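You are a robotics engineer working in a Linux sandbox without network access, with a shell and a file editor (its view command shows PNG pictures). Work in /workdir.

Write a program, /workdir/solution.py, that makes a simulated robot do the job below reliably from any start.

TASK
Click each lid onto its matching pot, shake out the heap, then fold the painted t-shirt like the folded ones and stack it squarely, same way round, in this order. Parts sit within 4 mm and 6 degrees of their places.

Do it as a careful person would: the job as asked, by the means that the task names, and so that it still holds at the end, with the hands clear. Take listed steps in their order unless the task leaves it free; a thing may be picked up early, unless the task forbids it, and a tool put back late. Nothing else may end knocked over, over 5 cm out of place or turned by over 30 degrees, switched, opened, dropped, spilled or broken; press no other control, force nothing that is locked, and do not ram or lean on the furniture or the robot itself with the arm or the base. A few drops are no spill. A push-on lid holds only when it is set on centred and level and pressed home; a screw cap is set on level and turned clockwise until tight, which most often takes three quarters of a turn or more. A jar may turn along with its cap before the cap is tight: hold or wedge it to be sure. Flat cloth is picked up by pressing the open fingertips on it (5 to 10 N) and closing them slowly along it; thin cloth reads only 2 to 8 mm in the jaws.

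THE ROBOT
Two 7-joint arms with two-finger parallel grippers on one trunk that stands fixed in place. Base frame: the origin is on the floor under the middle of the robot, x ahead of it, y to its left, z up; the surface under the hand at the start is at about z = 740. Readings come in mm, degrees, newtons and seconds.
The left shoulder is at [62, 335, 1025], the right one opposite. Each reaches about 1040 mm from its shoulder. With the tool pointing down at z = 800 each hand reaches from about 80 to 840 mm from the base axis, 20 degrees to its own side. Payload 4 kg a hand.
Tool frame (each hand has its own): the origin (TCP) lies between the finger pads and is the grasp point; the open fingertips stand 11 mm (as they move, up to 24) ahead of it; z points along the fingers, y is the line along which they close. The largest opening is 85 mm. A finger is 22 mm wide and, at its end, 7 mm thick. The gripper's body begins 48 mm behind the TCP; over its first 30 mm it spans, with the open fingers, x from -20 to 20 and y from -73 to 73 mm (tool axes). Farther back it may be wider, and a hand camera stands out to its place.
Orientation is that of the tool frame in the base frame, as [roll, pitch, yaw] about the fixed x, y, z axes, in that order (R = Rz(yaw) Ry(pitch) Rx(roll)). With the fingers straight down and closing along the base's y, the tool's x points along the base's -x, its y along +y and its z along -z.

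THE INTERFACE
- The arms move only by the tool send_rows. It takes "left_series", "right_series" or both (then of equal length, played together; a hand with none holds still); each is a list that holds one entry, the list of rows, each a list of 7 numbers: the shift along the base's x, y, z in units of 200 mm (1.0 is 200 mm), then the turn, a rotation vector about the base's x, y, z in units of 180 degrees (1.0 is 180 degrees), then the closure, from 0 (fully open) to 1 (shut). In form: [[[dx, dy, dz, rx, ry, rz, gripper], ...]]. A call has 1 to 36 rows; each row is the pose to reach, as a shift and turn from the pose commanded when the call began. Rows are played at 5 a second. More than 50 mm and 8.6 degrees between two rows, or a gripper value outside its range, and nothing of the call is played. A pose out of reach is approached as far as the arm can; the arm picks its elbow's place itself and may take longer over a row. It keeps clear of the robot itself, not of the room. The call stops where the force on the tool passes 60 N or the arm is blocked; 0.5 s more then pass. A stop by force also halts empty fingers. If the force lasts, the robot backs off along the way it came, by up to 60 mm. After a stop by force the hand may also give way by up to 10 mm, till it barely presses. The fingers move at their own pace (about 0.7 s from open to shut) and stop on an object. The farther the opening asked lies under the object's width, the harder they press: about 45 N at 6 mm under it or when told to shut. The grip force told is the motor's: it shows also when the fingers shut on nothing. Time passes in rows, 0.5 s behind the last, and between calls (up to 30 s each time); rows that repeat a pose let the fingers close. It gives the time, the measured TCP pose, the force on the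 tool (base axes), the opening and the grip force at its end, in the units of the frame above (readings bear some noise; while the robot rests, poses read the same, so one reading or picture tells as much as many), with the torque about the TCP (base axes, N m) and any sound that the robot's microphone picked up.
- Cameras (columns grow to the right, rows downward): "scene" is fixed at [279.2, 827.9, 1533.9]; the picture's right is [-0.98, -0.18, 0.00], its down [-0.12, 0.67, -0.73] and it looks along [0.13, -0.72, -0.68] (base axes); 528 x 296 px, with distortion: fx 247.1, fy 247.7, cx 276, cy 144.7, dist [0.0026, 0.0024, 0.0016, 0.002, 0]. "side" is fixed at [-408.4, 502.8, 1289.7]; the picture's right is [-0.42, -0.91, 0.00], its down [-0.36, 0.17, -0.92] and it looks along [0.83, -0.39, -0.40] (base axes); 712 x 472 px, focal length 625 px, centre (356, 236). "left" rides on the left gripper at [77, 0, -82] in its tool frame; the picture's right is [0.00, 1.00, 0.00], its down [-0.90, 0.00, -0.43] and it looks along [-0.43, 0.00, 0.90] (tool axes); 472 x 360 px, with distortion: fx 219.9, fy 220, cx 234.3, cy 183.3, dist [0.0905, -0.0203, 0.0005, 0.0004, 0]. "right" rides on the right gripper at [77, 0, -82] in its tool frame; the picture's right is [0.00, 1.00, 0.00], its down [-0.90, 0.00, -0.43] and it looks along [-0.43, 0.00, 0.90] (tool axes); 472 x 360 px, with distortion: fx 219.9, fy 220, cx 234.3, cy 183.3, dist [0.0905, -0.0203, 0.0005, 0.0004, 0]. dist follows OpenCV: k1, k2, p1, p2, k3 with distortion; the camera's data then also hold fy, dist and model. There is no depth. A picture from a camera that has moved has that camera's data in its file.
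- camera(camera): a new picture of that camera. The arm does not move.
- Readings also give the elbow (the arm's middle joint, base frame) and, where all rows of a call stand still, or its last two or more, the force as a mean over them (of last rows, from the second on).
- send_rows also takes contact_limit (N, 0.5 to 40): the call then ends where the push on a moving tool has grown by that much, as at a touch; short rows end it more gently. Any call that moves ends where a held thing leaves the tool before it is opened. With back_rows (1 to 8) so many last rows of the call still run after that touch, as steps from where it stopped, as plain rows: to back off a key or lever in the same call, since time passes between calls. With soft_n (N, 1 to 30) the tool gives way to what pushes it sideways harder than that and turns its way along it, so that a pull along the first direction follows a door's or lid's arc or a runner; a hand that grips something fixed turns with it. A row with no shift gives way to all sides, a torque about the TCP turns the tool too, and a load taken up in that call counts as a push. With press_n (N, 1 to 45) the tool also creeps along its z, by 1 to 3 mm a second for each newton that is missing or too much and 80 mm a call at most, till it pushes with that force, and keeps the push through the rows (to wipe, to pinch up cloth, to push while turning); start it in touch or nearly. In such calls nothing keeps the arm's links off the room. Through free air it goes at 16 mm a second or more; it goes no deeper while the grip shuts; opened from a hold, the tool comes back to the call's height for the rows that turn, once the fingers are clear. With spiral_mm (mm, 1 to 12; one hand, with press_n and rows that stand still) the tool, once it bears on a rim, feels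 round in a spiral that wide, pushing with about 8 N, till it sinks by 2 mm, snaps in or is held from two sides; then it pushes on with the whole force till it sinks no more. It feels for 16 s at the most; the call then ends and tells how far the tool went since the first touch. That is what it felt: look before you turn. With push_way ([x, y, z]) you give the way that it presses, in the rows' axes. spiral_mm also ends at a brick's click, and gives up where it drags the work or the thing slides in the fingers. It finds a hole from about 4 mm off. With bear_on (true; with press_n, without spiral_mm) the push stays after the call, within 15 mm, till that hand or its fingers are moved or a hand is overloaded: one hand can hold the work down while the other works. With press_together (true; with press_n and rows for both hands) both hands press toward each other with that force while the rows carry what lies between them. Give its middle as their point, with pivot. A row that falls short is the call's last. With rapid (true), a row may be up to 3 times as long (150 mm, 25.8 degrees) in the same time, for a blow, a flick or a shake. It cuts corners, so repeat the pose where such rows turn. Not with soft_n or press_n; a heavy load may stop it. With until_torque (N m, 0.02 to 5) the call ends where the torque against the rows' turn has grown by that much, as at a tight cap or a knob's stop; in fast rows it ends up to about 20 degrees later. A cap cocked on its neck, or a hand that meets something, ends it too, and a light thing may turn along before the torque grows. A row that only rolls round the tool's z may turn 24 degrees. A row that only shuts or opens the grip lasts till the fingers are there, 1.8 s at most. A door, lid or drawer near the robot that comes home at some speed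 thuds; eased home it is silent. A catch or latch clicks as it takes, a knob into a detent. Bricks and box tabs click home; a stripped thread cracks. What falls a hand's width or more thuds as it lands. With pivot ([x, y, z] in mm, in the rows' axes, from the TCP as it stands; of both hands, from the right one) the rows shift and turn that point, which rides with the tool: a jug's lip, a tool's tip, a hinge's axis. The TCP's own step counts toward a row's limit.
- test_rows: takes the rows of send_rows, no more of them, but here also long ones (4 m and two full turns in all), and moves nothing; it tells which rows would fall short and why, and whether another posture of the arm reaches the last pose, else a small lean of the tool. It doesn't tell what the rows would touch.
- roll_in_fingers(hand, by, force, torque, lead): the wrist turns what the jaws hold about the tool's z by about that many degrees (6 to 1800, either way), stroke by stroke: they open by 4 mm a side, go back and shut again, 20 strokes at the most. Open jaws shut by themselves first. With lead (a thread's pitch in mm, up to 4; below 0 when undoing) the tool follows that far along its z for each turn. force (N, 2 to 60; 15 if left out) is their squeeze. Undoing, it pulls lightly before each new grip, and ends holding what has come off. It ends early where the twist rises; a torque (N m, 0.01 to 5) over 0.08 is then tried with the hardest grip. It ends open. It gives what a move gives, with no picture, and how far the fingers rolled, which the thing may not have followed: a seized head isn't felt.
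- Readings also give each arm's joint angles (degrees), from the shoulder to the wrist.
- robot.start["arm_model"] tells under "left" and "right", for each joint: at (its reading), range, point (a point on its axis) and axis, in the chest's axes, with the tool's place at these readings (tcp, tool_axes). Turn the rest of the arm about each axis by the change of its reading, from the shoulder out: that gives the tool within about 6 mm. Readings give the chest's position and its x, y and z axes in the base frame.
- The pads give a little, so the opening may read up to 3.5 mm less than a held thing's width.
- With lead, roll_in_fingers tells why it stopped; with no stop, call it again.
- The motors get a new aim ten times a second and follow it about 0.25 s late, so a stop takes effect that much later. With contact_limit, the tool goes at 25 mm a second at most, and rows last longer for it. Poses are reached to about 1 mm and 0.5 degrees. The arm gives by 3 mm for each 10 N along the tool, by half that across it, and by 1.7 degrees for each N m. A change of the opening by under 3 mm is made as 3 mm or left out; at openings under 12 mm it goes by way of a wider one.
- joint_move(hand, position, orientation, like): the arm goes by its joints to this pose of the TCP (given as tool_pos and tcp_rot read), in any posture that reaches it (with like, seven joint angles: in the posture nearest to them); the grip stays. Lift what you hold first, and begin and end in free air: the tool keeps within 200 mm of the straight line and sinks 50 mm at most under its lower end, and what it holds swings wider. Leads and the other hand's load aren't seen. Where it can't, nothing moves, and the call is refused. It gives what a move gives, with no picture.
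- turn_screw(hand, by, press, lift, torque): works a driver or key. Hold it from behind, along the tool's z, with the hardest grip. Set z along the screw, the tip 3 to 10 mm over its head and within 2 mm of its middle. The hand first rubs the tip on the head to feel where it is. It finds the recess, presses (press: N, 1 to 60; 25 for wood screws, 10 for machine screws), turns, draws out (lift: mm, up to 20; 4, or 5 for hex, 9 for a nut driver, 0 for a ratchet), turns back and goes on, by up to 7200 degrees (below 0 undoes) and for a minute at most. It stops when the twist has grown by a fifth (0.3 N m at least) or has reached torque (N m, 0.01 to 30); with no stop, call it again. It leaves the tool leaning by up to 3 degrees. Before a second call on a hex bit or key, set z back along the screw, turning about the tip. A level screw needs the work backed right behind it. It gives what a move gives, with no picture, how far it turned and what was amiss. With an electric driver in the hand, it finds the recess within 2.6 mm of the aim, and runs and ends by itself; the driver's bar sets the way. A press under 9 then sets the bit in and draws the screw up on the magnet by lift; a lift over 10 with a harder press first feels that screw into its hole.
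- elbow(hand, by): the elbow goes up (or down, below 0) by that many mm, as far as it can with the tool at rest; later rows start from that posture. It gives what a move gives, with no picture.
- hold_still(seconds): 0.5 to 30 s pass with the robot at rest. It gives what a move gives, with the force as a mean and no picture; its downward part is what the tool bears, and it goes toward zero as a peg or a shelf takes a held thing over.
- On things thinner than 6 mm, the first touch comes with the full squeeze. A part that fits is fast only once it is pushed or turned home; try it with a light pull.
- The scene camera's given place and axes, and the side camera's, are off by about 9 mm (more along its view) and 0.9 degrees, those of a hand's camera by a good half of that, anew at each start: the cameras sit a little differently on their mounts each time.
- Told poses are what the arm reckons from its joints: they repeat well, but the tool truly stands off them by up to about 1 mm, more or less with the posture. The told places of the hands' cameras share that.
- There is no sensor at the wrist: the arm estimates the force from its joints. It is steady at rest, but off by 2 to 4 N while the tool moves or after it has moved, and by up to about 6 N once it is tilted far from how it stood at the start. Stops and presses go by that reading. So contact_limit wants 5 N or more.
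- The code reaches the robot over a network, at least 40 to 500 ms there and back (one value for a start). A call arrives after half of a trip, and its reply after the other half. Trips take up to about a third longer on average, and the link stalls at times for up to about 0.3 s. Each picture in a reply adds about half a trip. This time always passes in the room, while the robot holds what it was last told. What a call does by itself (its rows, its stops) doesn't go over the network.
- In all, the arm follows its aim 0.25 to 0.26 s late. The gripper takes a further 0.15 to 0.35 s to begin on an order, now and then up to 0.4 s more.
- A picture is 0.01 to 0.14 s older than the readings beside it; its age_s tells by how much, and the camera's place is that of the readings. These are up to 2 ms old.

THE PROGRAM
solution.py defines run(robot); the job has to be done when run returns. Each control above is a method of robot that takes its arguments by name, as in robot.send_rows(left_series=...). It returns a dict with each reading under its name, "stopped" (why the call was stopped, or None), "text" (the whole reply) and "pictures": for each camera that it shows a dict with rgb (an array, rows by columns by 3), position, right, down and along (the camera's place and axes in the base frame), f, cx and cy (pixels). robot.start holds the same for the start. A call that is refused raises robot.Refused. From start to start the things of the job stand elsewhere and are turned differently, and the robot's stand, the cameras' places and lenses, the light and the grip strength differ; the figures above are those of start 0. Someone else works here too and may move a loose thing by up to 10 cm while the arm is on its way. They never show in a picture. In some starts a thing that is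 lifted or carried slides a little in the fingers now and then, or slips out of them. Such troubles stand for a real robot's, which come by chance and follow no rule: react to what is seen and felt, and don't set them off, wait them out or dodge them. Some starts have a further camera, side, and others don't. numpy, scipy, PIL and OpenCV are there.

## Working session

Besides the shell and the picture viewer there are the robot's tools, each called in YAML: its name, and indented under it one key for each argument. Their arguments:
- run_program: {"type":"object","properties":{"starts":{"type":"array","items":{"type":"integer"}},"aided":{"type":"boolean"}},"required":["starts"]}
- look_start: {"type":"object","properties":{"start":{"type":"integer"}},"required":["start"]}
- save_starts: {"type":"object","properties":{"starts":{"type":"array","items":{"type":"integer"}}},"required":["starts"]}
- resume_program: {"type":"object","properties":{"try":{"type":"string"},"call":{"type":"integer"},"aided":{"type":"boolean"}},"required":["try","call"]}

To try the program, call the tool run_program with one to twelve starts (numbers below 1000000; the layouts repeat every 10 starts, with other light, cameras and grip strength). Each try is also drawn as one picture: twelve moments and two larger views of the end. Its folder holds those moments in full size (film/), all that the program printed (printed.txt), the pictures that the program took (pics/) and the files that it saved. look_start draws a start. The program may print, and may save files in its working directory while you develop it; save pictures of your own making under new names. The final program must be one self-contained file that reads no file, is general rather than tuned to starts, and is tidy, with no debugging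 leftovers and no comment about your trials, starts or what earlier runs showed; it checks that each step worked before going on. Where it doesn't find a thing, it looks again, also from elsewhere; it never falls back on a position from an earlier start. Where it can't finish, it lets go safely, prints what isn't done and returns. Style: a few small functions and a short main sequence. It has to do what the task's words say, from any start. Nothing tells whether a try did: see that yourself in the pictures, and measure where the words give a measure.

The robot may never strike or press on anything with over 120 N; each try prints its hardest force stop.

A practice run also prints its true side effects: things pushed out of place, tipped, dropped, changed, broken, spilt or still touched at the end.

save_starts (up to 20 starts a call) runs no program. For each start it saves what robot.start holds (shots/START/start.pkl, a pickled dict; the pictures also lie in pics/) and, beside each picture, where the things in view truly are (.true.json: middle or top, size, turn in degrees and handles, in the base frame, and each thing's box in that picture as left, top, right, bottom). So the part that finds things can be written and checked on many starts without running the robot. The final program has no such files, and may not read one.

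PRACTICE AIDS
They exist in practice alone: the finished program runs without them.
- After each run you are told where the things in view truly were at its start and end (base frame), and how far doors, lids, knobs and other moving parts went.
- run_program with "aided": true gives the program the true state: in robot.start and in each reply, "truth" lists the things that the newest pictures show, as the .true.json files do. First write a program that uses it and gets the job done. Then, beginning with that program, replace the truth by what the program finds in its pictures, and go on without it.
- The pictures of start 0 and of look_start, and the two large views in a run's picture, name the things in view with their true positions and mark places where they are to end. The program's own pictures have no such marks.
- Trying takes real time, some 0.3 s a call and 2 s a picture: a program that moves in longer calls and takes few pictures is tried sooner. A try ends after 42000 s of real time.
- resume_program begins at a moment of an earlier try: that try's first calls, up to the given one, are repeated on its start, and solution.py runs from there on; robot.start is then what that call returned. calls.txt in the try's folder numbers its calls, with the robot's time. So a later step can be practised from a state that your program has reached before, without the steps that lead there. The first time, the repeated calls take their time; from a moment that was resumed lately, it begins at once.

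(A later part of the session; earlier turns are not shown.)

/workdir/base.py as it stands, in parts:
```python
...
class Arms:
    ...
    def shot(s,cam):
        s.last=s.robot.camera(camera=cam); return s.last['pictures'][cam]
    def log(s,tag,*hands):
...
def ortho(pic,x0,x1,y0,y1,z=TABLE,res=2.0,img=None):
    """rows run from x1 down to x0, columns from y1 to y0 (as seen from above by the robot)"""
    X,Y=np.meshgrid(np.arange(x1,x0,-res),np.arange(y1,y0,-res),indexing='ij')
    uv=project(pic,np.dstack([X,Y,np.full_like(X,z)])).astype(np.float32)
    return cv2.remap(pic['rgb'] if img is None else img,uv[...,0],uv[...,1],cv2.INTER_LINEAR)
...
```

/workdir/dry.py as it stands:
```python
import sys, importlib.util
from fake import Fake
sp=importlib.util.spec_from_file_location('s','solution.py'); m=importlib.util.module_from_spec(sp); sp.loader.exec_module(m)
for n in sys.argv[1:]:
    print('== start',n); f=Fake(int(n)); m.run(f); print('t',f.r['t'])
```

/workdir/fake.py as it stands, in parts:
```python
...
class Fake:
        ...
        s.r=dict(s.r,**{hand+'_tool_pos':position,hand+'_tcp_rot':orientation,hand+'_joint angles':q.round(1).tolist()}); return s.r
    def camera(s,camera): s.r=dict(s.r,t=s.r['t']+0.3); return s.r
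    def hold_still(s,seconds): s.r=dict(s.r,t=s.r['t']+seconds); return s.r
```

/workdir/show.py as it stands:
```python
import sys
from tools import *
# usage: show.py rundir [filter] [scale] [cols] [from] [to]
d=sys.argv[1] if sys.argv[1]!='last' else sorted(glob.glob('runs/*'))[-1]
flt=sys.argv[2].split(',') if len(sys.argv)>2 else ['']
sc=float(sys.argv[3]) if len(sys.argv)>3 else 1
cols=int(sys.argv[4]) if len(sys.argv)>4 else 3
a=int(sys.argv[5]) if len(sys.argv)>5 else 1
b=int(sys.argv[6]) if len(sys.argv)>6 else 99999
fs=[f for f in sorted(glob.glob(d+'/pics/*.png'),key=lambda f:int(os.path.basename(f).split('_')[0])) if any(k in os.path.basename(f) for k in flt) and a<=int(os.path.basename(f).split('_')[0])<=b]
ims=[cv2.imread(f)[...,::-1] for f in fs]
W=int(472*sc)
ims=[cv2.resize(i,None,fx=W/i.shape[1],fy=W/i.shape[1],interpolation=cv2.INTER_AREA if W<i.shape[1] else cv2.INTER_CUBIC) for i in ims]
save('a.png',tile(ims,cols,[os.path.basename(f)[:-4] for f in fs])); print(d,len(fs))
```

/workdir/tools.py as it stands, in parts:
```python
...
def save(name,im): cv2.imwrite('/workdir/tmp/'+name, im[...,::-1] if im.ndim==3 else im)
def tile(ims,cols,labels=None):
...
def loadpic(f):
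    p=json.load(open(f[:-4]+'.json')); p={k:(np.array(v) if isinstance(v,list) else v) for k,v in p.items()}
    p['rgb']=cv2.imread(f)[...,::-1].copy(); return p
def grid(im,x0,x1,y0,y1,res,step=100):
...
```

run_program:
  starts: [2,8,9]
  aided: true

```text
start 2: the program crashed; ended at 18 s after 4 calls; force stops 0; side effects: none; picture: runs/005_start2/film.png
truly, at the start (base frame, mm): fabric paint set middle [403.0, 384.0, 765.0], turned 85.0 degrees; red pot lid middle [376.0, 485.0, 752.0], turned -81.0 degrees; blue pot lid middle [527.0, 504.0, 752.0], turned -13.0 degrees; yellow pot lid middle [297.0, 556.0, 751.0], turned -143.0 degrees; painted t-shirt middle [709.0, -428.0, 772.0], its own corners (two of the hem, then the upper outer ends) [[694.0, -350.0, 741.0], [711.0, -421.0, 741.0], [617.0, -490.0, 741.0], [778.0, -363.0, 741.0]], the middle of its top edge [697.0, -514.0, 745.0], 21% lying open; folded t-shirt middle [418.0, -217.0, 771.0], turned -100.0 degrees; paint set board middle [400.0, 472.0, 743.0], turned -92.0 degrees; folded t-shirt middle [424.0, -224.0, 750.0], turned -101.0 degrees
truly, at the end (base frame, mm): fabric paint set middle [403.0, 384.0, 765.0], turned 85.0 degrees; red pot lid middle [376.0, 485.0, 752.0], turned -81.0 degrees; blue pot lid middle [527.0, 504.0, 752.0], turned -13.0 degrees; yellow pot lid middle [297.0, 556.0, 751.0], turned -143.0 degrees; painted t-shirt middle [709.0, -428.0, 772.0], its own corners (two of the hem, then the upper outer ends) [[694.0, -350.0, 741.0], [711.0, -421.0, 741.0], [617.0, -490.0, 741.0], [778.0, -363.0, 741.0]], the middle of its top edge [697.0, -514.0, 745.0], 21% lying open; folded t-shirt middle [418.0, -217.0, 771.0], turned -100.0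 degrees; folded t-shirt middle [424.0, -224.0, 750.0], turned -101.0 degrees; paint set board middle [400.0, 472.0, 743.0], turned -92.0 degrees
   shirt [[694, -350, 741], [711, -421, 741], [617, -490, 741], [778, -363, 741]] neck [697.0, -514.0, 745.0] open 0.21 top 851.0
[-11.7, 11.8, -9.3, 86.7, 1.2, 61.5, 2.6] [-2.3, 11.7, -8.2, 86.9, 4.1, 61.4, -6.8]
home t=15.8 real=10
Traceback (most recent call last):
  File "solution.py", line 104, in run
    pinch(A,'right',c[2,:2]+d*25,yaw,gap=40 if variant==0 else 30)
    ~~~~~^^^^^^^^^^^^^^^^^^^^^^^^^^^^^^^^^^^^^^^^^^^^^^^^^^^^^^^^^
  File "solution.py", line 92, in pinch
    A.move(**{h:[but(q,by=[0,0,25]),but(q,by=[0,0,8])]}); A.log('above',h)
    ~~~~~~^^^^^^^^^^^^^^^^^^^^^^^^^^^^^^^^^^^^^^^^^^^^^^
  File "solution.py", line 35, in move
    ways={h:np.vstack([s.at(h),w]) for h,w in ways.items()}
                       ~~~~^^^
  File "solution.py", line 18, in at
    z=s.rot(h).apply([0,0,1]); lean=z[:2]/max(np.hypot(*z[:2]),1e-9)*np.degrees(np.arccos(np.clip(-z[2],-1,1)))
      ~~~~~^^^
  File "solution.py", line 16, in rot
    def rot(s,h): return Rot.from_euler('xyz',s.last[h+'_tcp_rot'],degrees=True)
                                              ~~~~~~^^^^^^^^^^^^^^
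KeyError: 'right_tcp_rot'

start 8: the program crashed; ended at 18 s after 4 calls; force stops 0; side effects: none; picture: runs/005_start8/film.png
truly, at the start (base frame, mm): fabric paint set middle [612.0, 497.0, 766.0], turned -106.0 degrees; red pot lid middle [494.0, 651.0, 752.0], turned 8.0 degrees; blue pot lid middle [421.0, 517.0, 752.0], turned -52.0 degrees; yellow pot lid middle [391.0, 604.0, 751.0], turned 60.0 degrees; painted t-shirt middle [781.0, -290.0, 772.0], its own corners (two of the hem, then the upper outer ends) [[790.0, -211.0, 741.0], [786.0, -284.0, 741.0], [675.0, -322.0, 741.0], [866.0, -250.0, 741.0]], the middle of its top edge [744.0, -369.0, 745.0], 20% lying open; paint set board middle [526.0, 573.0, 743.0], turned -90.0 degrees; folded t-shirt middle [495.0, -204.0, 771.0], turned -84.0 degrees; folded t-shirt middle [504.0, -198.0, 750.0], turned -85.0 degrees
truly, at the end (base frame, mm): fabric paint set middle [612.0, 497.0, 766.0], turned -106.0 degrees; red pot lid middle [494.0, 651.0, 752.0], turned 8.0 degrees; blue pot lid middle [421.0, 517.0, 752.0], turned -52.0 degrees; yellow pot lid middle [391.0, 604.0, 751.0], turned 60.0 degrees; painted t-shirt middle [781.0, -290.0, 772.0], its own corners (two of the hem, then the upper outer ends) [[790.0, -211.0, 741.0], [786.0, -284.0, 741.0], [675.0, -322.0, 741.0], [866.0, -250.0, 741.0]], the middle of its top edge [744.0, -369.0, 745.0], 20% lying open; folded t-shirt middle [495.0, -204.0, 771.0], turned -84.0 degrees; folded t-shirt middle [504.0, -198.0, 750.0], turned -85.0 degrees; paint set board middle [526.0, 573.0, 743.0], turned -90.0 degrees
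   shirt [[790, -211, 741], [786, -284, 741], [675, -322, 741], [866, -250, 741]] neck [744.0, -369.0, 745.0] open 0.2 top 851.0
[-10.2, 11.8, -7.3, 86.9, 0.5, 61.4, 3.1] [-4.1, 12.1, -10.4, 86.5, 4.7, 61.9, -7.1]
home t=16.6 real=11
Traceback (most recent call last):
  File "solution.py", line 130, in run
    A.move(right=[q,but(q,gap=0)]);A.log('heap','right');A.shot('right')
    ~~~~~~^^^^^^^^^^^^^^^^^^^^^^^^
  File "solution.py", line 35, in move
    ways={h:np.vstack([s.at(h),w]) for h,w in ways.items()}
                       ~~~~^^^
  File "solution.py", line 18, in at
    z=s.rot(h).apply([0,0,1]); lean=z[:2]/max(np.hypot(*z[:2]),1e-9)*np.degrees(np.arccos(np.clip(-z[2],-1,1)))
      ~~~~~^^^
  File "solution.py", line 16, in rot
    def rot(s,h): return Rot.from_euler('xyz',s.last[h+'_tcp_rot'],degrees=True)
                                              ~~~~~~^^^^^^^^^^^^^^
KeyError: 'right_tcp_rot'

start 9: the program crashed; ended at 19 s after 4 calls; force stops 0; side effects: none; picture: runs/005_start9/film.png
truly, at the start (base frame, mm): fabric paint set middle [409.0, 353.0, 767.0], turned -92.0 degrees; red pot lid middle [448.0, 431.0, 752.0], turned -9.0 degrees; blue pot lid middle [534.0, 406.0, 752.0], turned 179.0 degrees; yellow pot lid middle [279.0, 454.0, 751.0], turned 107.0 degrees; painted t-shirt middle [688.0, -504.0, 772.0], its own corners (two of the hem, then the upper outer ends) [[655.0, -432.0, 741.0], [689.0, -497.0, 741.0], [614.0, -586.0, 741.0], [740.0, -425.0, 741.0]], the middle of its top edge [697.0, -590.0, 745.0], 21% lying open; paint set board middle [411.0, 388.0, 743.0], turned -92.0 degrees; folded t-shirt middle [390.0, -312.0, 771.0], turned -97.0 degrees; folded t-shirt middle [396.0, -318.0, 750.0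], turned -98.0 degrees
truly, at the end (base frame, mm): fabric paint set middle [409.0, 353.0, 767.0], turned -92.0 degrees; red pot lid middle [448.0, 431.0, 752.0], turned -9.0 degrees; blue pot lid middle [534.0, 406.0, 752.0], turned 179.0 degrees; yellow pot lid middle [279.0, 454.0, 751.0], turned 107.0 degrees; painted t-shirt middle [688.0, -504.0, 772.0], its own corners (two of the hem, then the upper outer ends) [[655.0, -432.0, 741.0], [689.0, -497.0, 741.0], [614.0, -586.0, 741.0], [740.0, -425.0, 741.0]], the middle of its top edge [697.0, -590.0, 745.0], 21% lying open; folded t-shirt middle [390.0, -312.0, 771.0], turned -97.0 degrees; folded t-shirt middle [396.0, -318.0, 750.0], turned -98.0 degrees; paint set board middle [411.0, 388.0, 743.0], turned -92.0 degrees
   shirt [[655, -432, 741], [689, -497, 741], [614, -586, 741], [740, -425, 741]] neck [697.0, -590.0, 745.0] open 0.21 top 851.0
[-11.0, 12.0, -8.0, 86.5, 0.2, 61.8, 3.3] [-4.1, 11.9, -10.3, 86.8, 4.5, 61.5, -6.9]
home t=16.7 real=10
Traceback (most recent call last):
  File "solution.py", line 104, in run
    pinch(A,'right',c[2,:2]+d*25,yaw,gap=40 if variant==0 else 30)
    ~~~~~^^^^^^^^^^^^^^^^^^^^^^^^^^^^^^^^^^^^^^^^^^^^^^^^^^^^^^^^^
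  File "solution.py", line 92, in pinch
    A.move(**{h:[but(q,by=[0,0,25]),but(q,by=[0,0,8])]}); A.log('above',h)
    ~~~~~~^^^^^^^^^^^^^^^^^^^^^^^^^^^^^^^^^^^^^^^^^^^^^^
  File "solution.py", line 35, in move
    ways={h:np.vstack([s.at(h),w]) for h,w in ways.items()}
                       ~~~~^^^
  File "solution.py", line 18, in at
    z=s.rot(h).apply([0,0,1]); lean=z[:2]/max(np.hypot(*z[:2]),1e-9)*np.degrees(np.arccos(np.clip(-z[2],-1,1)))
      ~~~~~^^^
  File "solution.py", line 16, in rot
    def rot(s,h): return Rot.from_euler('xyz',s.last[h+'_tcp_rot'],degrees=True)
                                              ~~~~~~^^^^^^^^^^^^^^
KeyError: 'right_tcp_rot'
```

```bash
cd /workdir; ls -lad --time-style=full-iso runs/*
```

```text
drwxr-xr-x 3 agent agent 4096 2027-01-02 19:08:24.778636783 +0000 runs/002_start6
drwxr-xr-x 4 agent agent 4096 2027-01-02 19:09:01.734638342 +0000 runs/003_start0
drwxr-xr-x 4 agent agent 4096 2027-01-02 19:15:58.914655938 +0000 runs/004_start0
drwxr-xr-x 4 agent agent 4096 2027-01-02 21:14:37.090956171 +0000 runs/005_start2
drwxr-xr-x 4 agent agent 4096 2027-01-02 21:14:36.866956161 +0000 runs/005_start8
drwxr-xr-x 4 agent agent 4096 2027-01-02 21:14:36.994956167 +0000 runs/005_start9
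```

```bash
cd /workdir; sed -i "s/s.last=s.robot.camera(camera=cam); return s.last\['pictures'\]\[cam\]/r=s.robot.camera(camera=cam); s.last={**s.last,**r}; return r['pictures'][cam]/" base.py; sed -i "s/def camera(s,camera): s.r=dict(s.r,t=s.r\['t'\]+0.3); return s.r/def camera(s,camera): s.r=dict(s.r,t=s.r['t']+0.3); return {'pictures':s.r['pictures'],'text':'taken'}/" fake.py; cat base.py e1.py > solution.py; python3 dry.py 2 8 9 | grep -E '==|^t '
```

```text
== start 2
t 40.40000000000001
== start 8
t 17.400000000000002
== start 9
t 41.4
```

run_program:
  starts: [2,8,9]
  aided: true

```text
start 2: the program ran to its end; ended at 61 s after 34 calls; force stops 0; side effects: none; picture: runs/006_start2/film.png
truly, at the start (base frame, mm): fabric paint set middle [403.0, 384.0, 765.0], turned 85.0 degrees; red pot lid middle [376.0, 485.0, 752.0], turned -81.0 degrees; blue pot lid middle [527.0, 504.0, 752.0], turned -13.0 degrees; yellow pot lid middle [297.0, 556.0, 751.0], turned -143.0 degrees; painted t-shirt middle [709.0, -428.0, 772.0], its own corners (two of the hem, then the upper outer ends) [[694.0, -350.0, 741.0], [711.0, -421.0, 741.0], [617.0, -490.0, 741.0], [778.0, -363.0, 741.0]], the middle of its top edge [697.0, -514.0, 745.0], 21% lying open; folded t-shirt middle [418.0, -217.0, 771.0], turned -100.0 degrees; paint set board middle [400.0, 472.0, 743.0], turned -92.0 degrees; folded t-shirt middle [424.0, -224.0, 750.0], turned -101.0 degrees
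truly, at the end (base frame, mm): fabric paint set middle [403.0, 384.0, 765.0], turned 85.0 degrees; red pot lid middle [376.0, 485.0, 752.0], turned -81.0 degrees; blue pot lid middle [527.0, 504.0, 752.0], turned -13.0 degrees; yellow pot lid middle [297.0, 556.0, 751.0], turned -143.0 degrees; painted t-shirt middle [705.0, -144.0, 747.0], its own corners (two of the hem, then the upper outer ends) [[496.0, -4.0, 743.0], [539.0, -303.0, 745.0], [779.0, -370.0, 741.0], [786.0, 76.0, 741.0]], the middle of its top edge [689.0, -140.0, 742.0], 66% lying open; folded t-shirt middle [418.0, -217.0, 771.0], turned -100.0 degrees; folded t-shirt middle [424.0, -224.0, 750.0], turned -101.0 degrees
   shirt [[694, -350, 741], [711, -421, 741], [617, -490, 741], [778, -363, 741]] neck [697.0, -514.0, 745.0] open 0.21 top 851.0
[-11.4, 12.0, -8.5, 86.5, 0.6, 61.8, 3.1] [-1.7, 11.8, -7.6, 86.9, 4.0, 61.5, -6.4]
home t=15.8 real=10
above t=19.1 real=22 r:[638, -476, 771, -56, 0, 0] z=771.3 F=[0.0, 0.3, 1.1] gap=40.0/0.3
pinched t=23.1 real=73 r:[640, -475, 769, -56, 1, 0] z=768.8 F=[0.9, 0.5, 6.8] gap=3.6/32.6
, -250.0]
 , 1.0]]
up t=28.2 real=125 r:[678, -31, 1395, -56, 59, 25] z=1394.8 F=[-1.3, -4.5, 0.4] gap=3.2/32.8
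   shirt [[650, -42, 972], [687, -81, 1123], [689, -42, 1365], [784, -54, 975]] neck [662.0, -75.0, 1186.0] open 0.11 top 1406.0
trailed t=34.9 real=207 r:[680, -300, 860, -56, 10, 0] z=860.0 F=[-0.2, -0.6, 0.9] gap=3.2/32.7
   shirt [[627, 49, 742], [696, -102, 741], [668, -322, 835], [784, 60, 741]] neck [695.0, -170.0, 742.0] open 0.33 top 856.0
above t=43.2 real=336 l:[770, 33, 770, -21, 8, 0] z=769.8 F=[0.2, -0.5, 0.9] gap=40.7/0.0
pinched t=46.6 real=404 l:[772, 33, 769, -21, 9, 0] z=768.6 F=[-1.3, -1.5, 7.9] gap=4.8/33.0
, -170.0]
 
both up t=48.1 real=435 l:[769, 34, 829, -21, 8, 0] z=828.8 F=[-1.5, -1.0, 0.5] gap=4.3/32.7 r:[680, -299, 960, -56, 10, 0] z=960.3 F=[-0.1, 0.9, -1.3] gap=3.2/33.0
   shirt [[639, 23, 742], [718, -121, 749], [669, -322, 937], [783, 47, 787]] neck [719.0, -173.0, 765.0] open 0.28 top 957.0
stopped: stopped in row 2 (left hand): the force on the tool changed by as much as was asked; the commanded pose now lies on the row's line, as far along as the tool got
stretched t=50.5 real=477 l:[768, 50, 831, -21, 8, -1] z=831.2 F=[-2.0, -2.7, 0.3] gap=4.8/33.5 r:[679, -315, 959, -56, 10, 0] z=958.7 F=[0.3, 3.4, -1.3] gap=3.2/32.6
   shirt [[641, 19, 742], [732, -130, 748], [670, -338, 939], [781, 63, 789]] neck [723.0, -163.0, 777.0] open 0.27 top 957.0
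laid t=57.1 real=599 l:[761, 53, 783, -21, 25, 0] z=783.4 F=[-1.8, -1.5, 2.4] gap=4.3/32.6 r:[761, -318, 786, -56, 25, 0] z=786.3 F=[-1.2, -0.6, -0.8] gap=3.2/32.9
   shirt [[496, -4, 743], [539, -303, 745], [779, -370, 741], [786, 76, 741]] neck [689.0, -140.0, 742.0] open 0.66 top 780.0
end t=61.1 real=639

start 8: the program ran to its end; ended at 40 s after 16 calls; force stops 0; side effects: tee is still touched; picture: runs/006_start8/film.png
truly, at the start (base frame, mm): fabric paint set middle [612.0, 497.0, 766.0], turned -106.0 degrees; red pot lid middle [494.0, 651.0, 752.0], turned 8.0 degrees; blue pot lid middle [421.0, 517.0, 752.0], turned -52.0 degrees; yellow pot lid middle [391.0, 604.0, 751.0], turned 60.0 degrees; painted t-shirt middle [781.0, -290.0, 772.0], its own corners (two of the hem, then the upper outer ends) [[790.0, -211.0, 741.0], [786.0, -284.0, 741.0], [675.0, -322.0, 741.0], [866.0, -250.0, 741.0]], the middle of its top edge [744.0, -369.0, 745.0], 20% lying open; paint set board middle [526.0, 573.0, 743.0], turned -90.0 degrees; folded t-shirt middle [495.0, -204.0, 771.0], turned -84.0 degrees; folded t-shirt middle [504.0, -198.0, 750.0], turned -85.0 degrees
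truly, at the end (base frame, mm): fabric paint set middle [612.0, 497.0, 766.0], turned -106.0 degrees; red pot lid middle [494.0, 651.0, 752.0], turned 8.0 degrees; blue pot lid middle [421.0, 517.0, 752.0], turned -52.0 degrees; yellow pot lid middle [391.0, 604.0, 751.0], turned 60.0 degrees; painted t-shirt middle [692.0, -109.0, 772.0], its own corners (two of the hem, then the upper outer ends) [[622.0, -62.0, 743.0], [637.0, -121.0, 742.0], [740.0, -57.0, 741.0], [668.0, 43.0, 741.0]], the middle of its top edge [706.0, -17.0, 745.0], 24% lying open; folded t-shirt middle [495.0, -204.0, 771.0], turned -84.0 degrees; folded t-shirt middle [504.0, -198.0, 750.0], turned -85.0 degrees
   shirt [[790, -211, 741], [786, -284, 741], [675, -322, 741], [866, -250, 741]] neck [744.0, -369.0, 745.0] open 0.2 top 851.0
[-10.2, 11.8, -7.3, 86.8, 0.5, 61.4, 3.1] [-3.8, 12.2, -10.1, 86.3, 4.6, 62.0, -7.3]
home t=16.5 real=11
heap t=21.7 real=49 r:[780, -290, 834, 0, 15, 0] z=833.9 F=[0.6, 0.4, -0.1] gap=4.3/25.7
up t=26.6 real=99 r:[661, 19, 1129, 20, 30, 25] z=1129.4 F=[-0.3, 0.7, -0.9] gap=4.3/26.0
   shirt [[641, 27, 924], [669, 20, 953], [735, -27, 871], [682, 78, 872]] neck [719.0, 25.0, 907.0] open 0.14 top 1144.0
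shaken t=31.0 real=152 r:[660, 21, 1130, 20, 30, 25] z=1130.0 F=[-0.4, -0.2, -1.3] gap=4.3/26.1
   shirt [[636, 40, 924], [661, 27, 940], [723, -15, 865], [683, 87, 872]] neck [710.0, 36.0, 905.0] open 0.14 top 1144.0
trailed t=36.0 real=213 r:[680, -200, 850, 20, 10, 0] z=849.7 F=[0.1, 0.0, 0.2] gap=4.3/26.1
   shirt [[622, -62, 743], [637, -121, 742], [740, -57, 741], [668, 43, 741]] neck [706.0, -17.0, 745.0] open 0.24 top 856.0

start 9: the program ran to its end; ended at 69 s after 34 calls; force stops 0; side effects: none; picture: runs/006_start9/film.png
truly, at the start (base frame, mm): fabric paint set middle [409.0, 353.0, 767.0], turned -92.0 degrees; red pot lid middle [448.0, 431.0, 752.0], turned -9.0 degrees; blue pot lid middle [534.0, 406.0, 752.0], turned 179.0 degrees; yellow pot lid middle [279.0, 454.0, 751.0], turned 107.0 degrees; painted t-shirt middle [688.0, -504.0, 772.0], its own corners (two of the hem, then the upper outer ends) [[655.0, -432.0, 741.0], [689.0, -497.0, 741.0], [614.0, -586.0, 741.0], [740.0, -425.0, 741.0]], the middle of its top edge [697.0, -590.0, 745.0], 21% lying open; paint set board middle [411.0, 388.0, 743.0], turned -92.0 degrees; folded t-shirt middle [390.0, -312.0, 771.0], turned -97.0 degrees; folded t-shirt middle [396.0, -318.0, 750.0], turned -98.0 degrees
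truly, at the end (base frame, mm): fabric paint set middle [409.0, 353.0, 767.0], turned -92.0 degrees; red pot lid middle [448.0, 431.0, 752.0], turned -9.0 degrees; blue pot lid middle [534.0, 406.0, 752.0], turned 179.0 degrees; yellow pot lid middle [279.0, 454.0, 751.0], turned 107.0 degrees; painted t-shirt middle [708.0, -46.0, 746.0], its own corners (two of the hem, then the upper outer ends) [[788.0, 201.0, 742.0], [625.0, -14.0, 754.0], [798.0, -267.0, 755.0], [542.0, 103.0, 741.0]], the middle of its top edge [579.0, -155.0, 745.0], 63% lying open; folded t-shirt middle [390.0, -312.0, 771.0], turned -97.0 degrees; folded t-shirt middle [396.0, -318.0, 750.0], turned -98.0 degrees
   shirt [[655, -432, 741], [689, -497, 741], [614, -586, 741], [740, -425, 741]] neck [697.0, -590.0, 745.0] open 0.21 top 851.0
[-10.3, 11.9, -7.1, 86.6, 0.0, 61.8, 3.5] [-3.8, 12.2, -10.3, 86.4, 4.8, 62.0, -7.2]
home t=16.7 real=11
above t=19.6 real=22 r:[631, -567, 772, -42, 0, 0] z=772.0 F=[0.1, -1.2, 4.2] gap=30.4/0.1
pinched t=27.3 real=116 r:[632, -566, 768, -42, 0, 0] z=768.5 F=[-0.3, 0.5, 7.0] gap=3.6/7.8
, -220.0]
 , 1.0]]
up t=32.6 real=185 r:[679, -30, 1395, -42, 60, 25] z=1395.3 F=[5.3, -2.5, 1.4] gap=2.8/5.9
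   shirt [[649, -16, 965], [684, -90, 1119], [686, -28, 1374], [763, -76, 966]] neck [675.0, -66.0, 1173.0] open 0.1 top 1399.0
trailed t=39.6 real=268 r:[680, -300, 860, -42, 10, 0] z=860.2 F=[0.8, -2.5, 0.7] gap=2.8/5.8
   shirt [[643, 107, 742], [711, -109, 742], [688, -320, 819], [755, 54, 741]] neck [702.0, -138.0, 742.0] open 0.37 top 855.0
above t=45.3 real=355 l:[648, 81, 768, 17, 8, 0] z=767.7 F=[-1.6, -0.2, 1.4] gap=40.0/0.1
pinched t=52.9 real=467 l:[649, 80, 767, 17, 8, 0] z=766.8 F=[-1.1, -0.9, 6.6] gap=4.8/3.0
, -170.0]
 
both up t=56.0 real=510 l:[639, 221, 1277, 0, 45, 0] z=1276.8 F=[-2.0, -0.7, 1.1] gap=4.4/2.8 r:[641, -220, 1281, 0, 45, 0] z=1280.9 F=[3.3, -0.3, 2.1] gap=2.8/6.3
   shirt [[662, 227, 1252], [641, 0, 1089], [680, -231, 1261], [681, 102, 984]] neck [666.0, -144.0, 1059.0] open 0.17 top 1296.0
stopped: stopped in row 2 (right hand): the force on the tool changed by as much as was asked; the commanded pose now lies on the row's line, as far along as the tool got
stretched t=58.2 real=539 l:[639, 232, 1277, 0, 45, 0] z=1276.7 F=[-1.0, -1.6, 0.9] gap=4.8/3.8 r:[640, -232, 1279, 0, 45, 0] z=1279.0 F=[3.6, 1.6, 1.3] gap=2.8/5.8
   shirt [[661, 240, 1251], [640, 2, 1103], [681, -244, 1259], [684, 101, 996]] neck [660.0, -143.0, 1066.0] open 0.17 top 1295.0
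laid t=64.1 real=619 l:[760, 232, 786, 0, 25, 0] z=785.9 F=[-0.8, -2.9, 2.3] gap=4.8/3.7 r:[760, -231, 786, 0, 25, 0] z=786.5 F=[0.5, 1.2, 1.8] gap=2.8/6.5
   shirt [[788, 201, 742], [625, -14, 754], [798, -267, 755], [542, 103, 741]] neck [579.0, -155.0, 745.0] open 0.63 top 772.0
end t=68.6 real=645
```

```bash
cd /workdir; python3 show.py runs/006_start2 "" 1.0 4; cp tmp/a.png tmp/b.png; python3 show.py runs/006_start9 "" 1.0 4
```

```text
runs/006_start2 18
runs/006_start9 18
```

View /workdir/tmp/b.png

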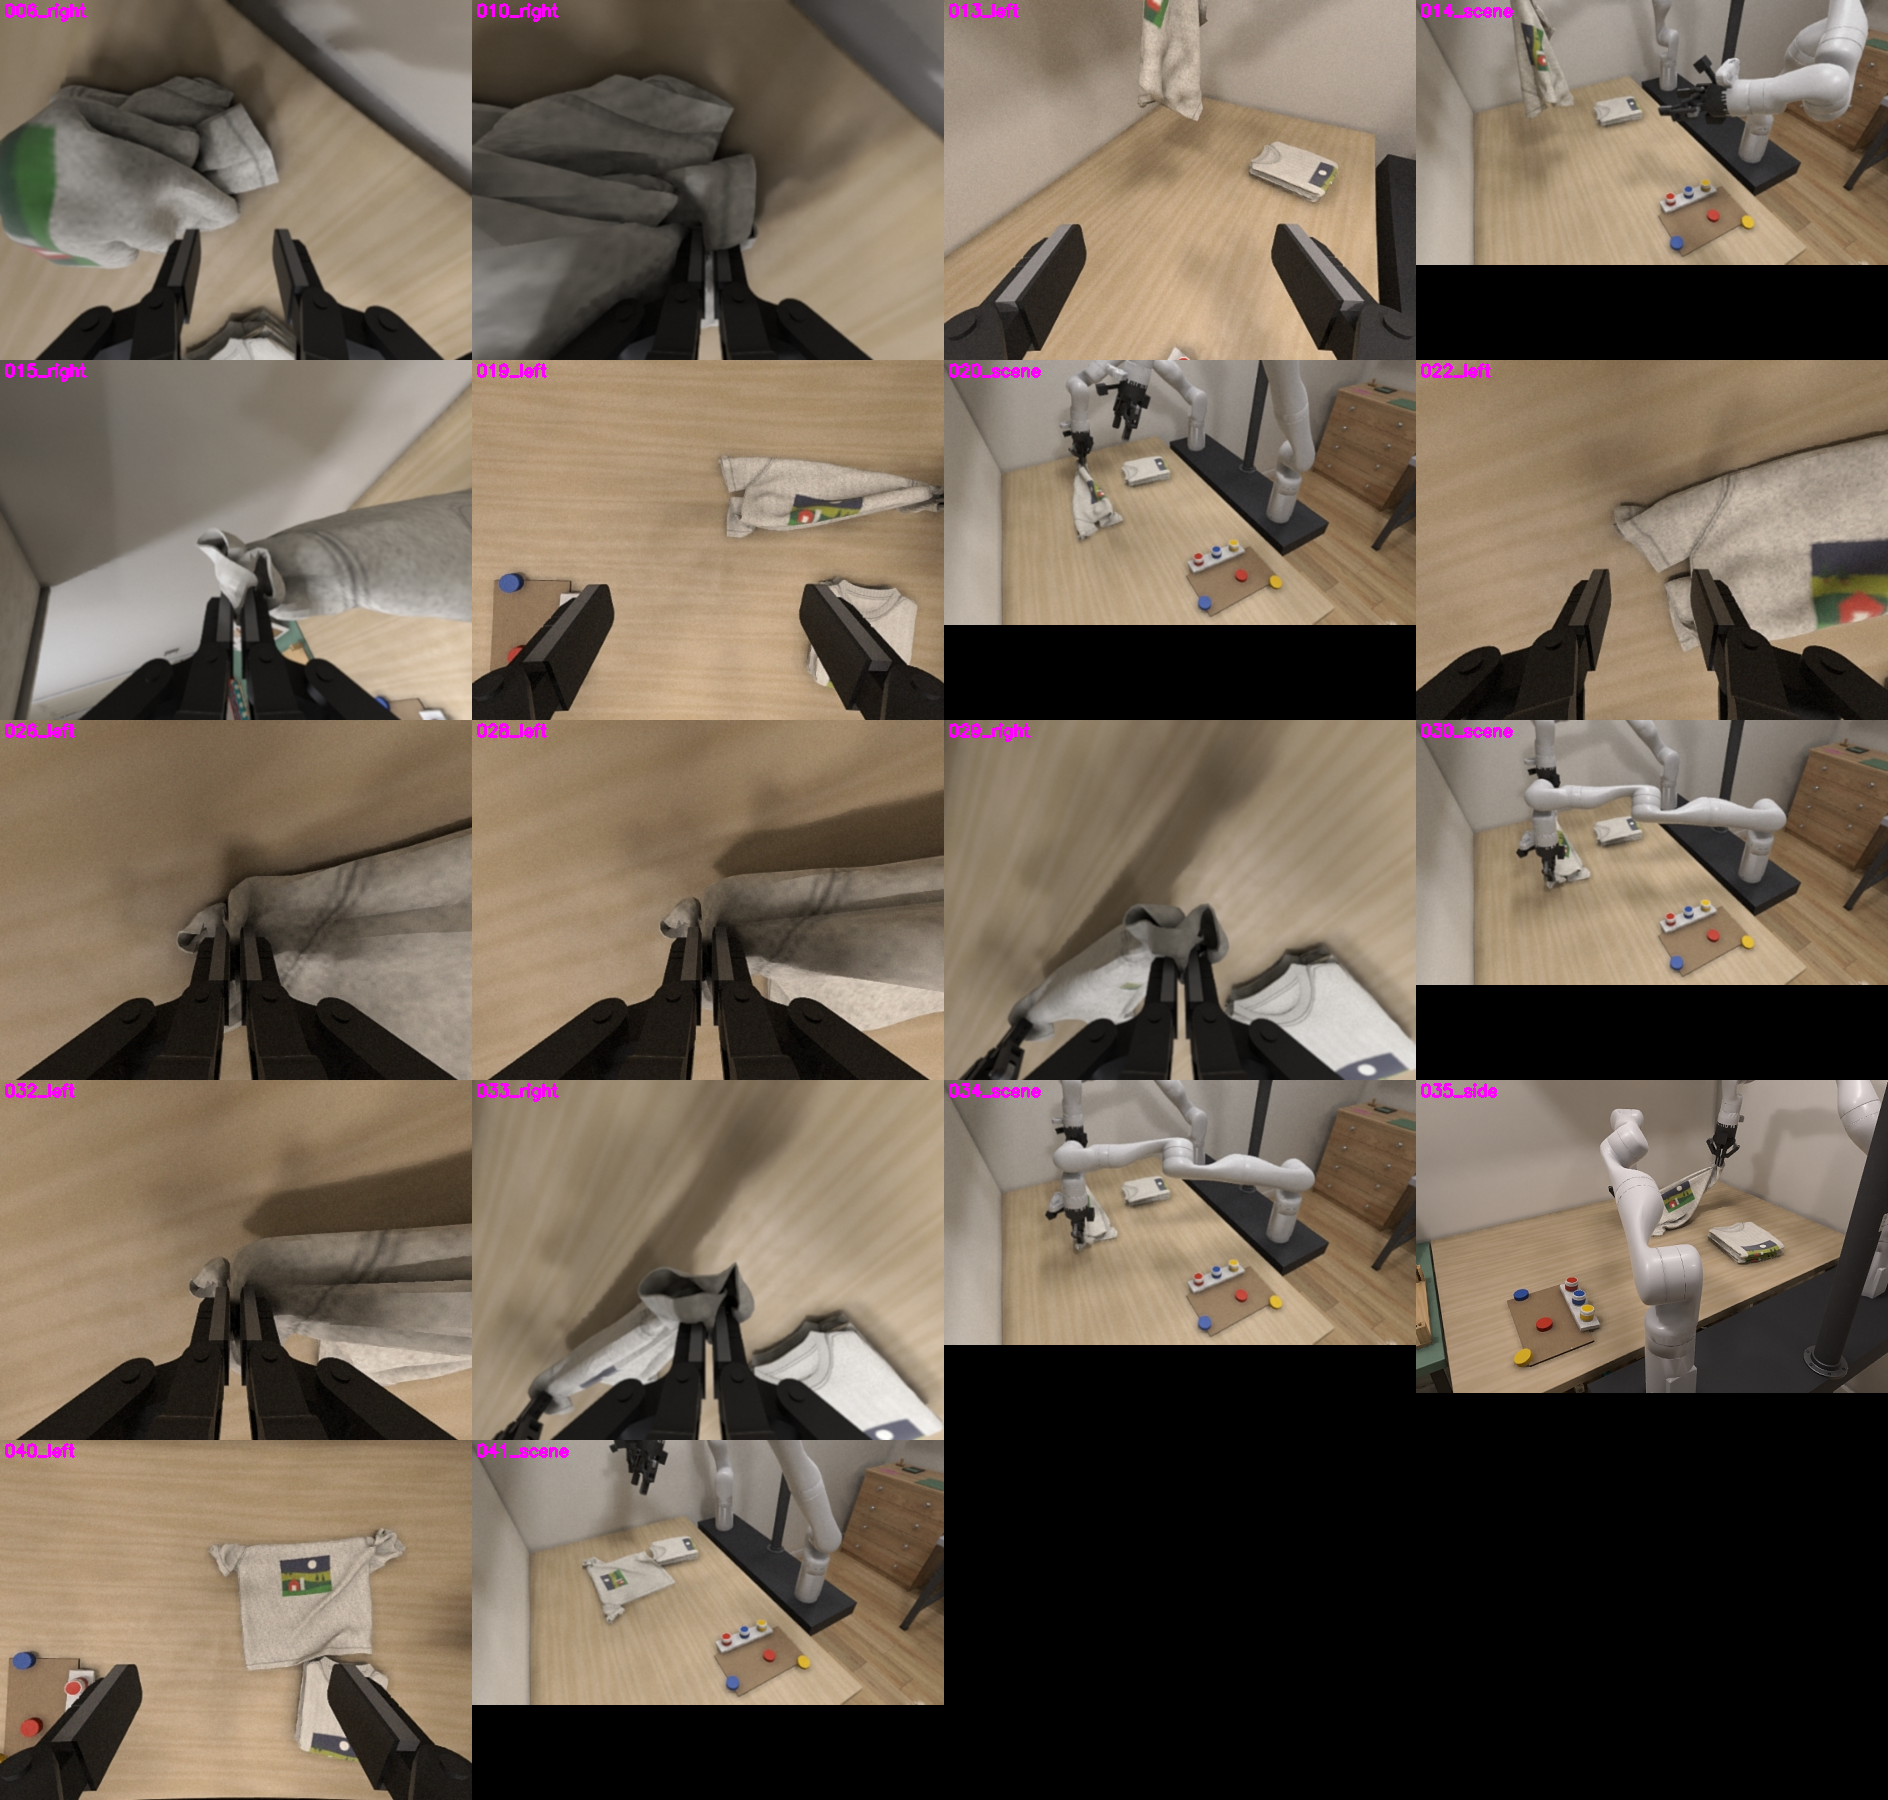

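View /workdir/tmp/a.png

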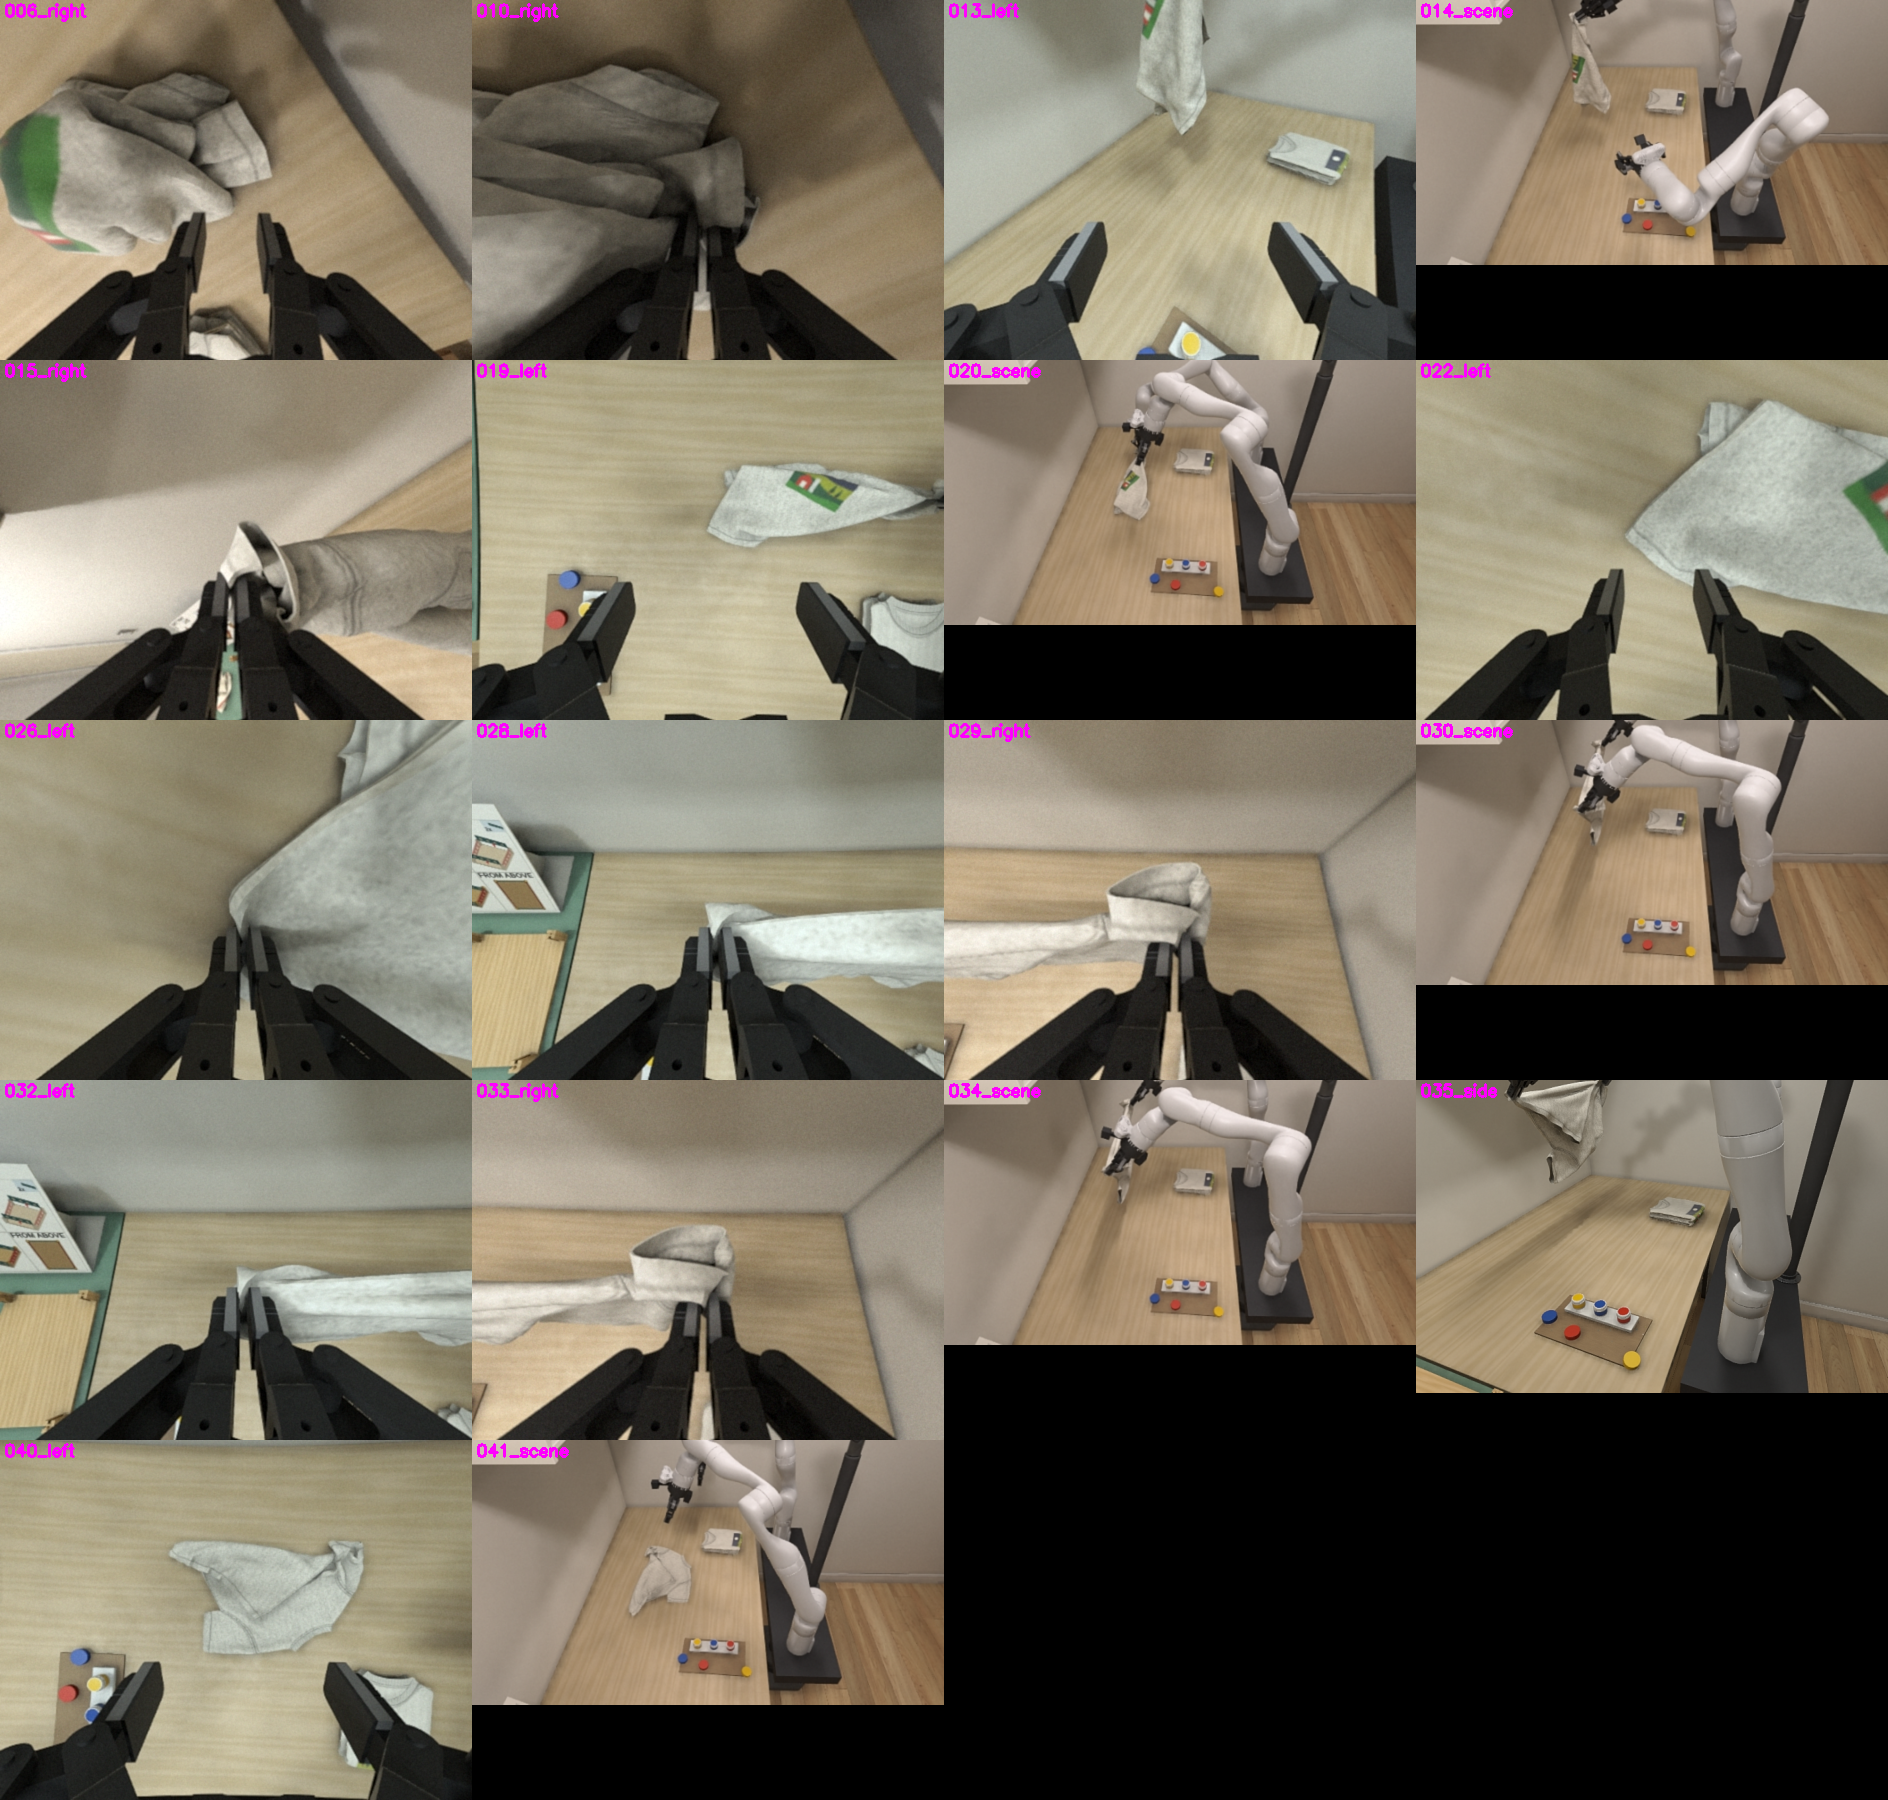

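```bash
cd /workdir; python3 -c "
from tools import *
a=loadpic('runs/006_start2/pics/040_left.png'); b=loadpic('runs/006_start9/pics/040_left.png'); c=loadpic('runs/003_start0/pics/003_right.png')
B=(440,880,-420,140); ia=grid(ortho(a,*B,res=0.7,z=744),*B,0.7,50)
B=(440,880,-320,240); ib=grid(ortho(b,*B,res=0.7,z=744),*B,0.7,50)
B=(300,640,-430,-90); ic=grid(ortho(c,*B,res=0.55,z=782),*B,0.55,50)
d=loadpic('runs/006_start8/pics/'+sorted(os.listdir('runs/006_start8/pics'))[-3]); 
B=(440,880,-320,240); idd=grid(ortho(d,*B,res=0.7,z=744),*B,0.7,50)
save('a.png',tile([ia,ib,ic,idd],2))
"; grep -h "" runs/006_start2/calls.txt | head -40 | tr '\n' ';'
```

```text
1 8.0 s joint_move;2 15.8 s joint_move;3 17.7 s send_rows;4 17.8 s camera;5 19.1 s send_rows;6 23.1 s send_rows;7 23.2 s camera;8 28.2 s send_rows;9 28.3 s camera;10 28.4 s camera;11 28.6 s camera;12 34.9 s send_rows;13 38.0 s send_rows;14 38.1 s camera;15 38.3 s camera;16 41.6 s send_rows;17 41.8 s camera;18 43.2 s send_rows;19 46.6 s send_rows;20 46.7 s camera;21 48.1 s send_rows;22 48.3 s camera;23 48.4 s camera;24 48.6 s camera;25 50.5 s send_rows;26 50.6 s camera;27 50.8 s camera;28 51.0 s camera;29 51.1 s camera;30 57.1 s send_rows;31 59.1 s send_rows;32 61.1 s send_rows;33 61.2 s camera;34 61.4 s camera;
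```

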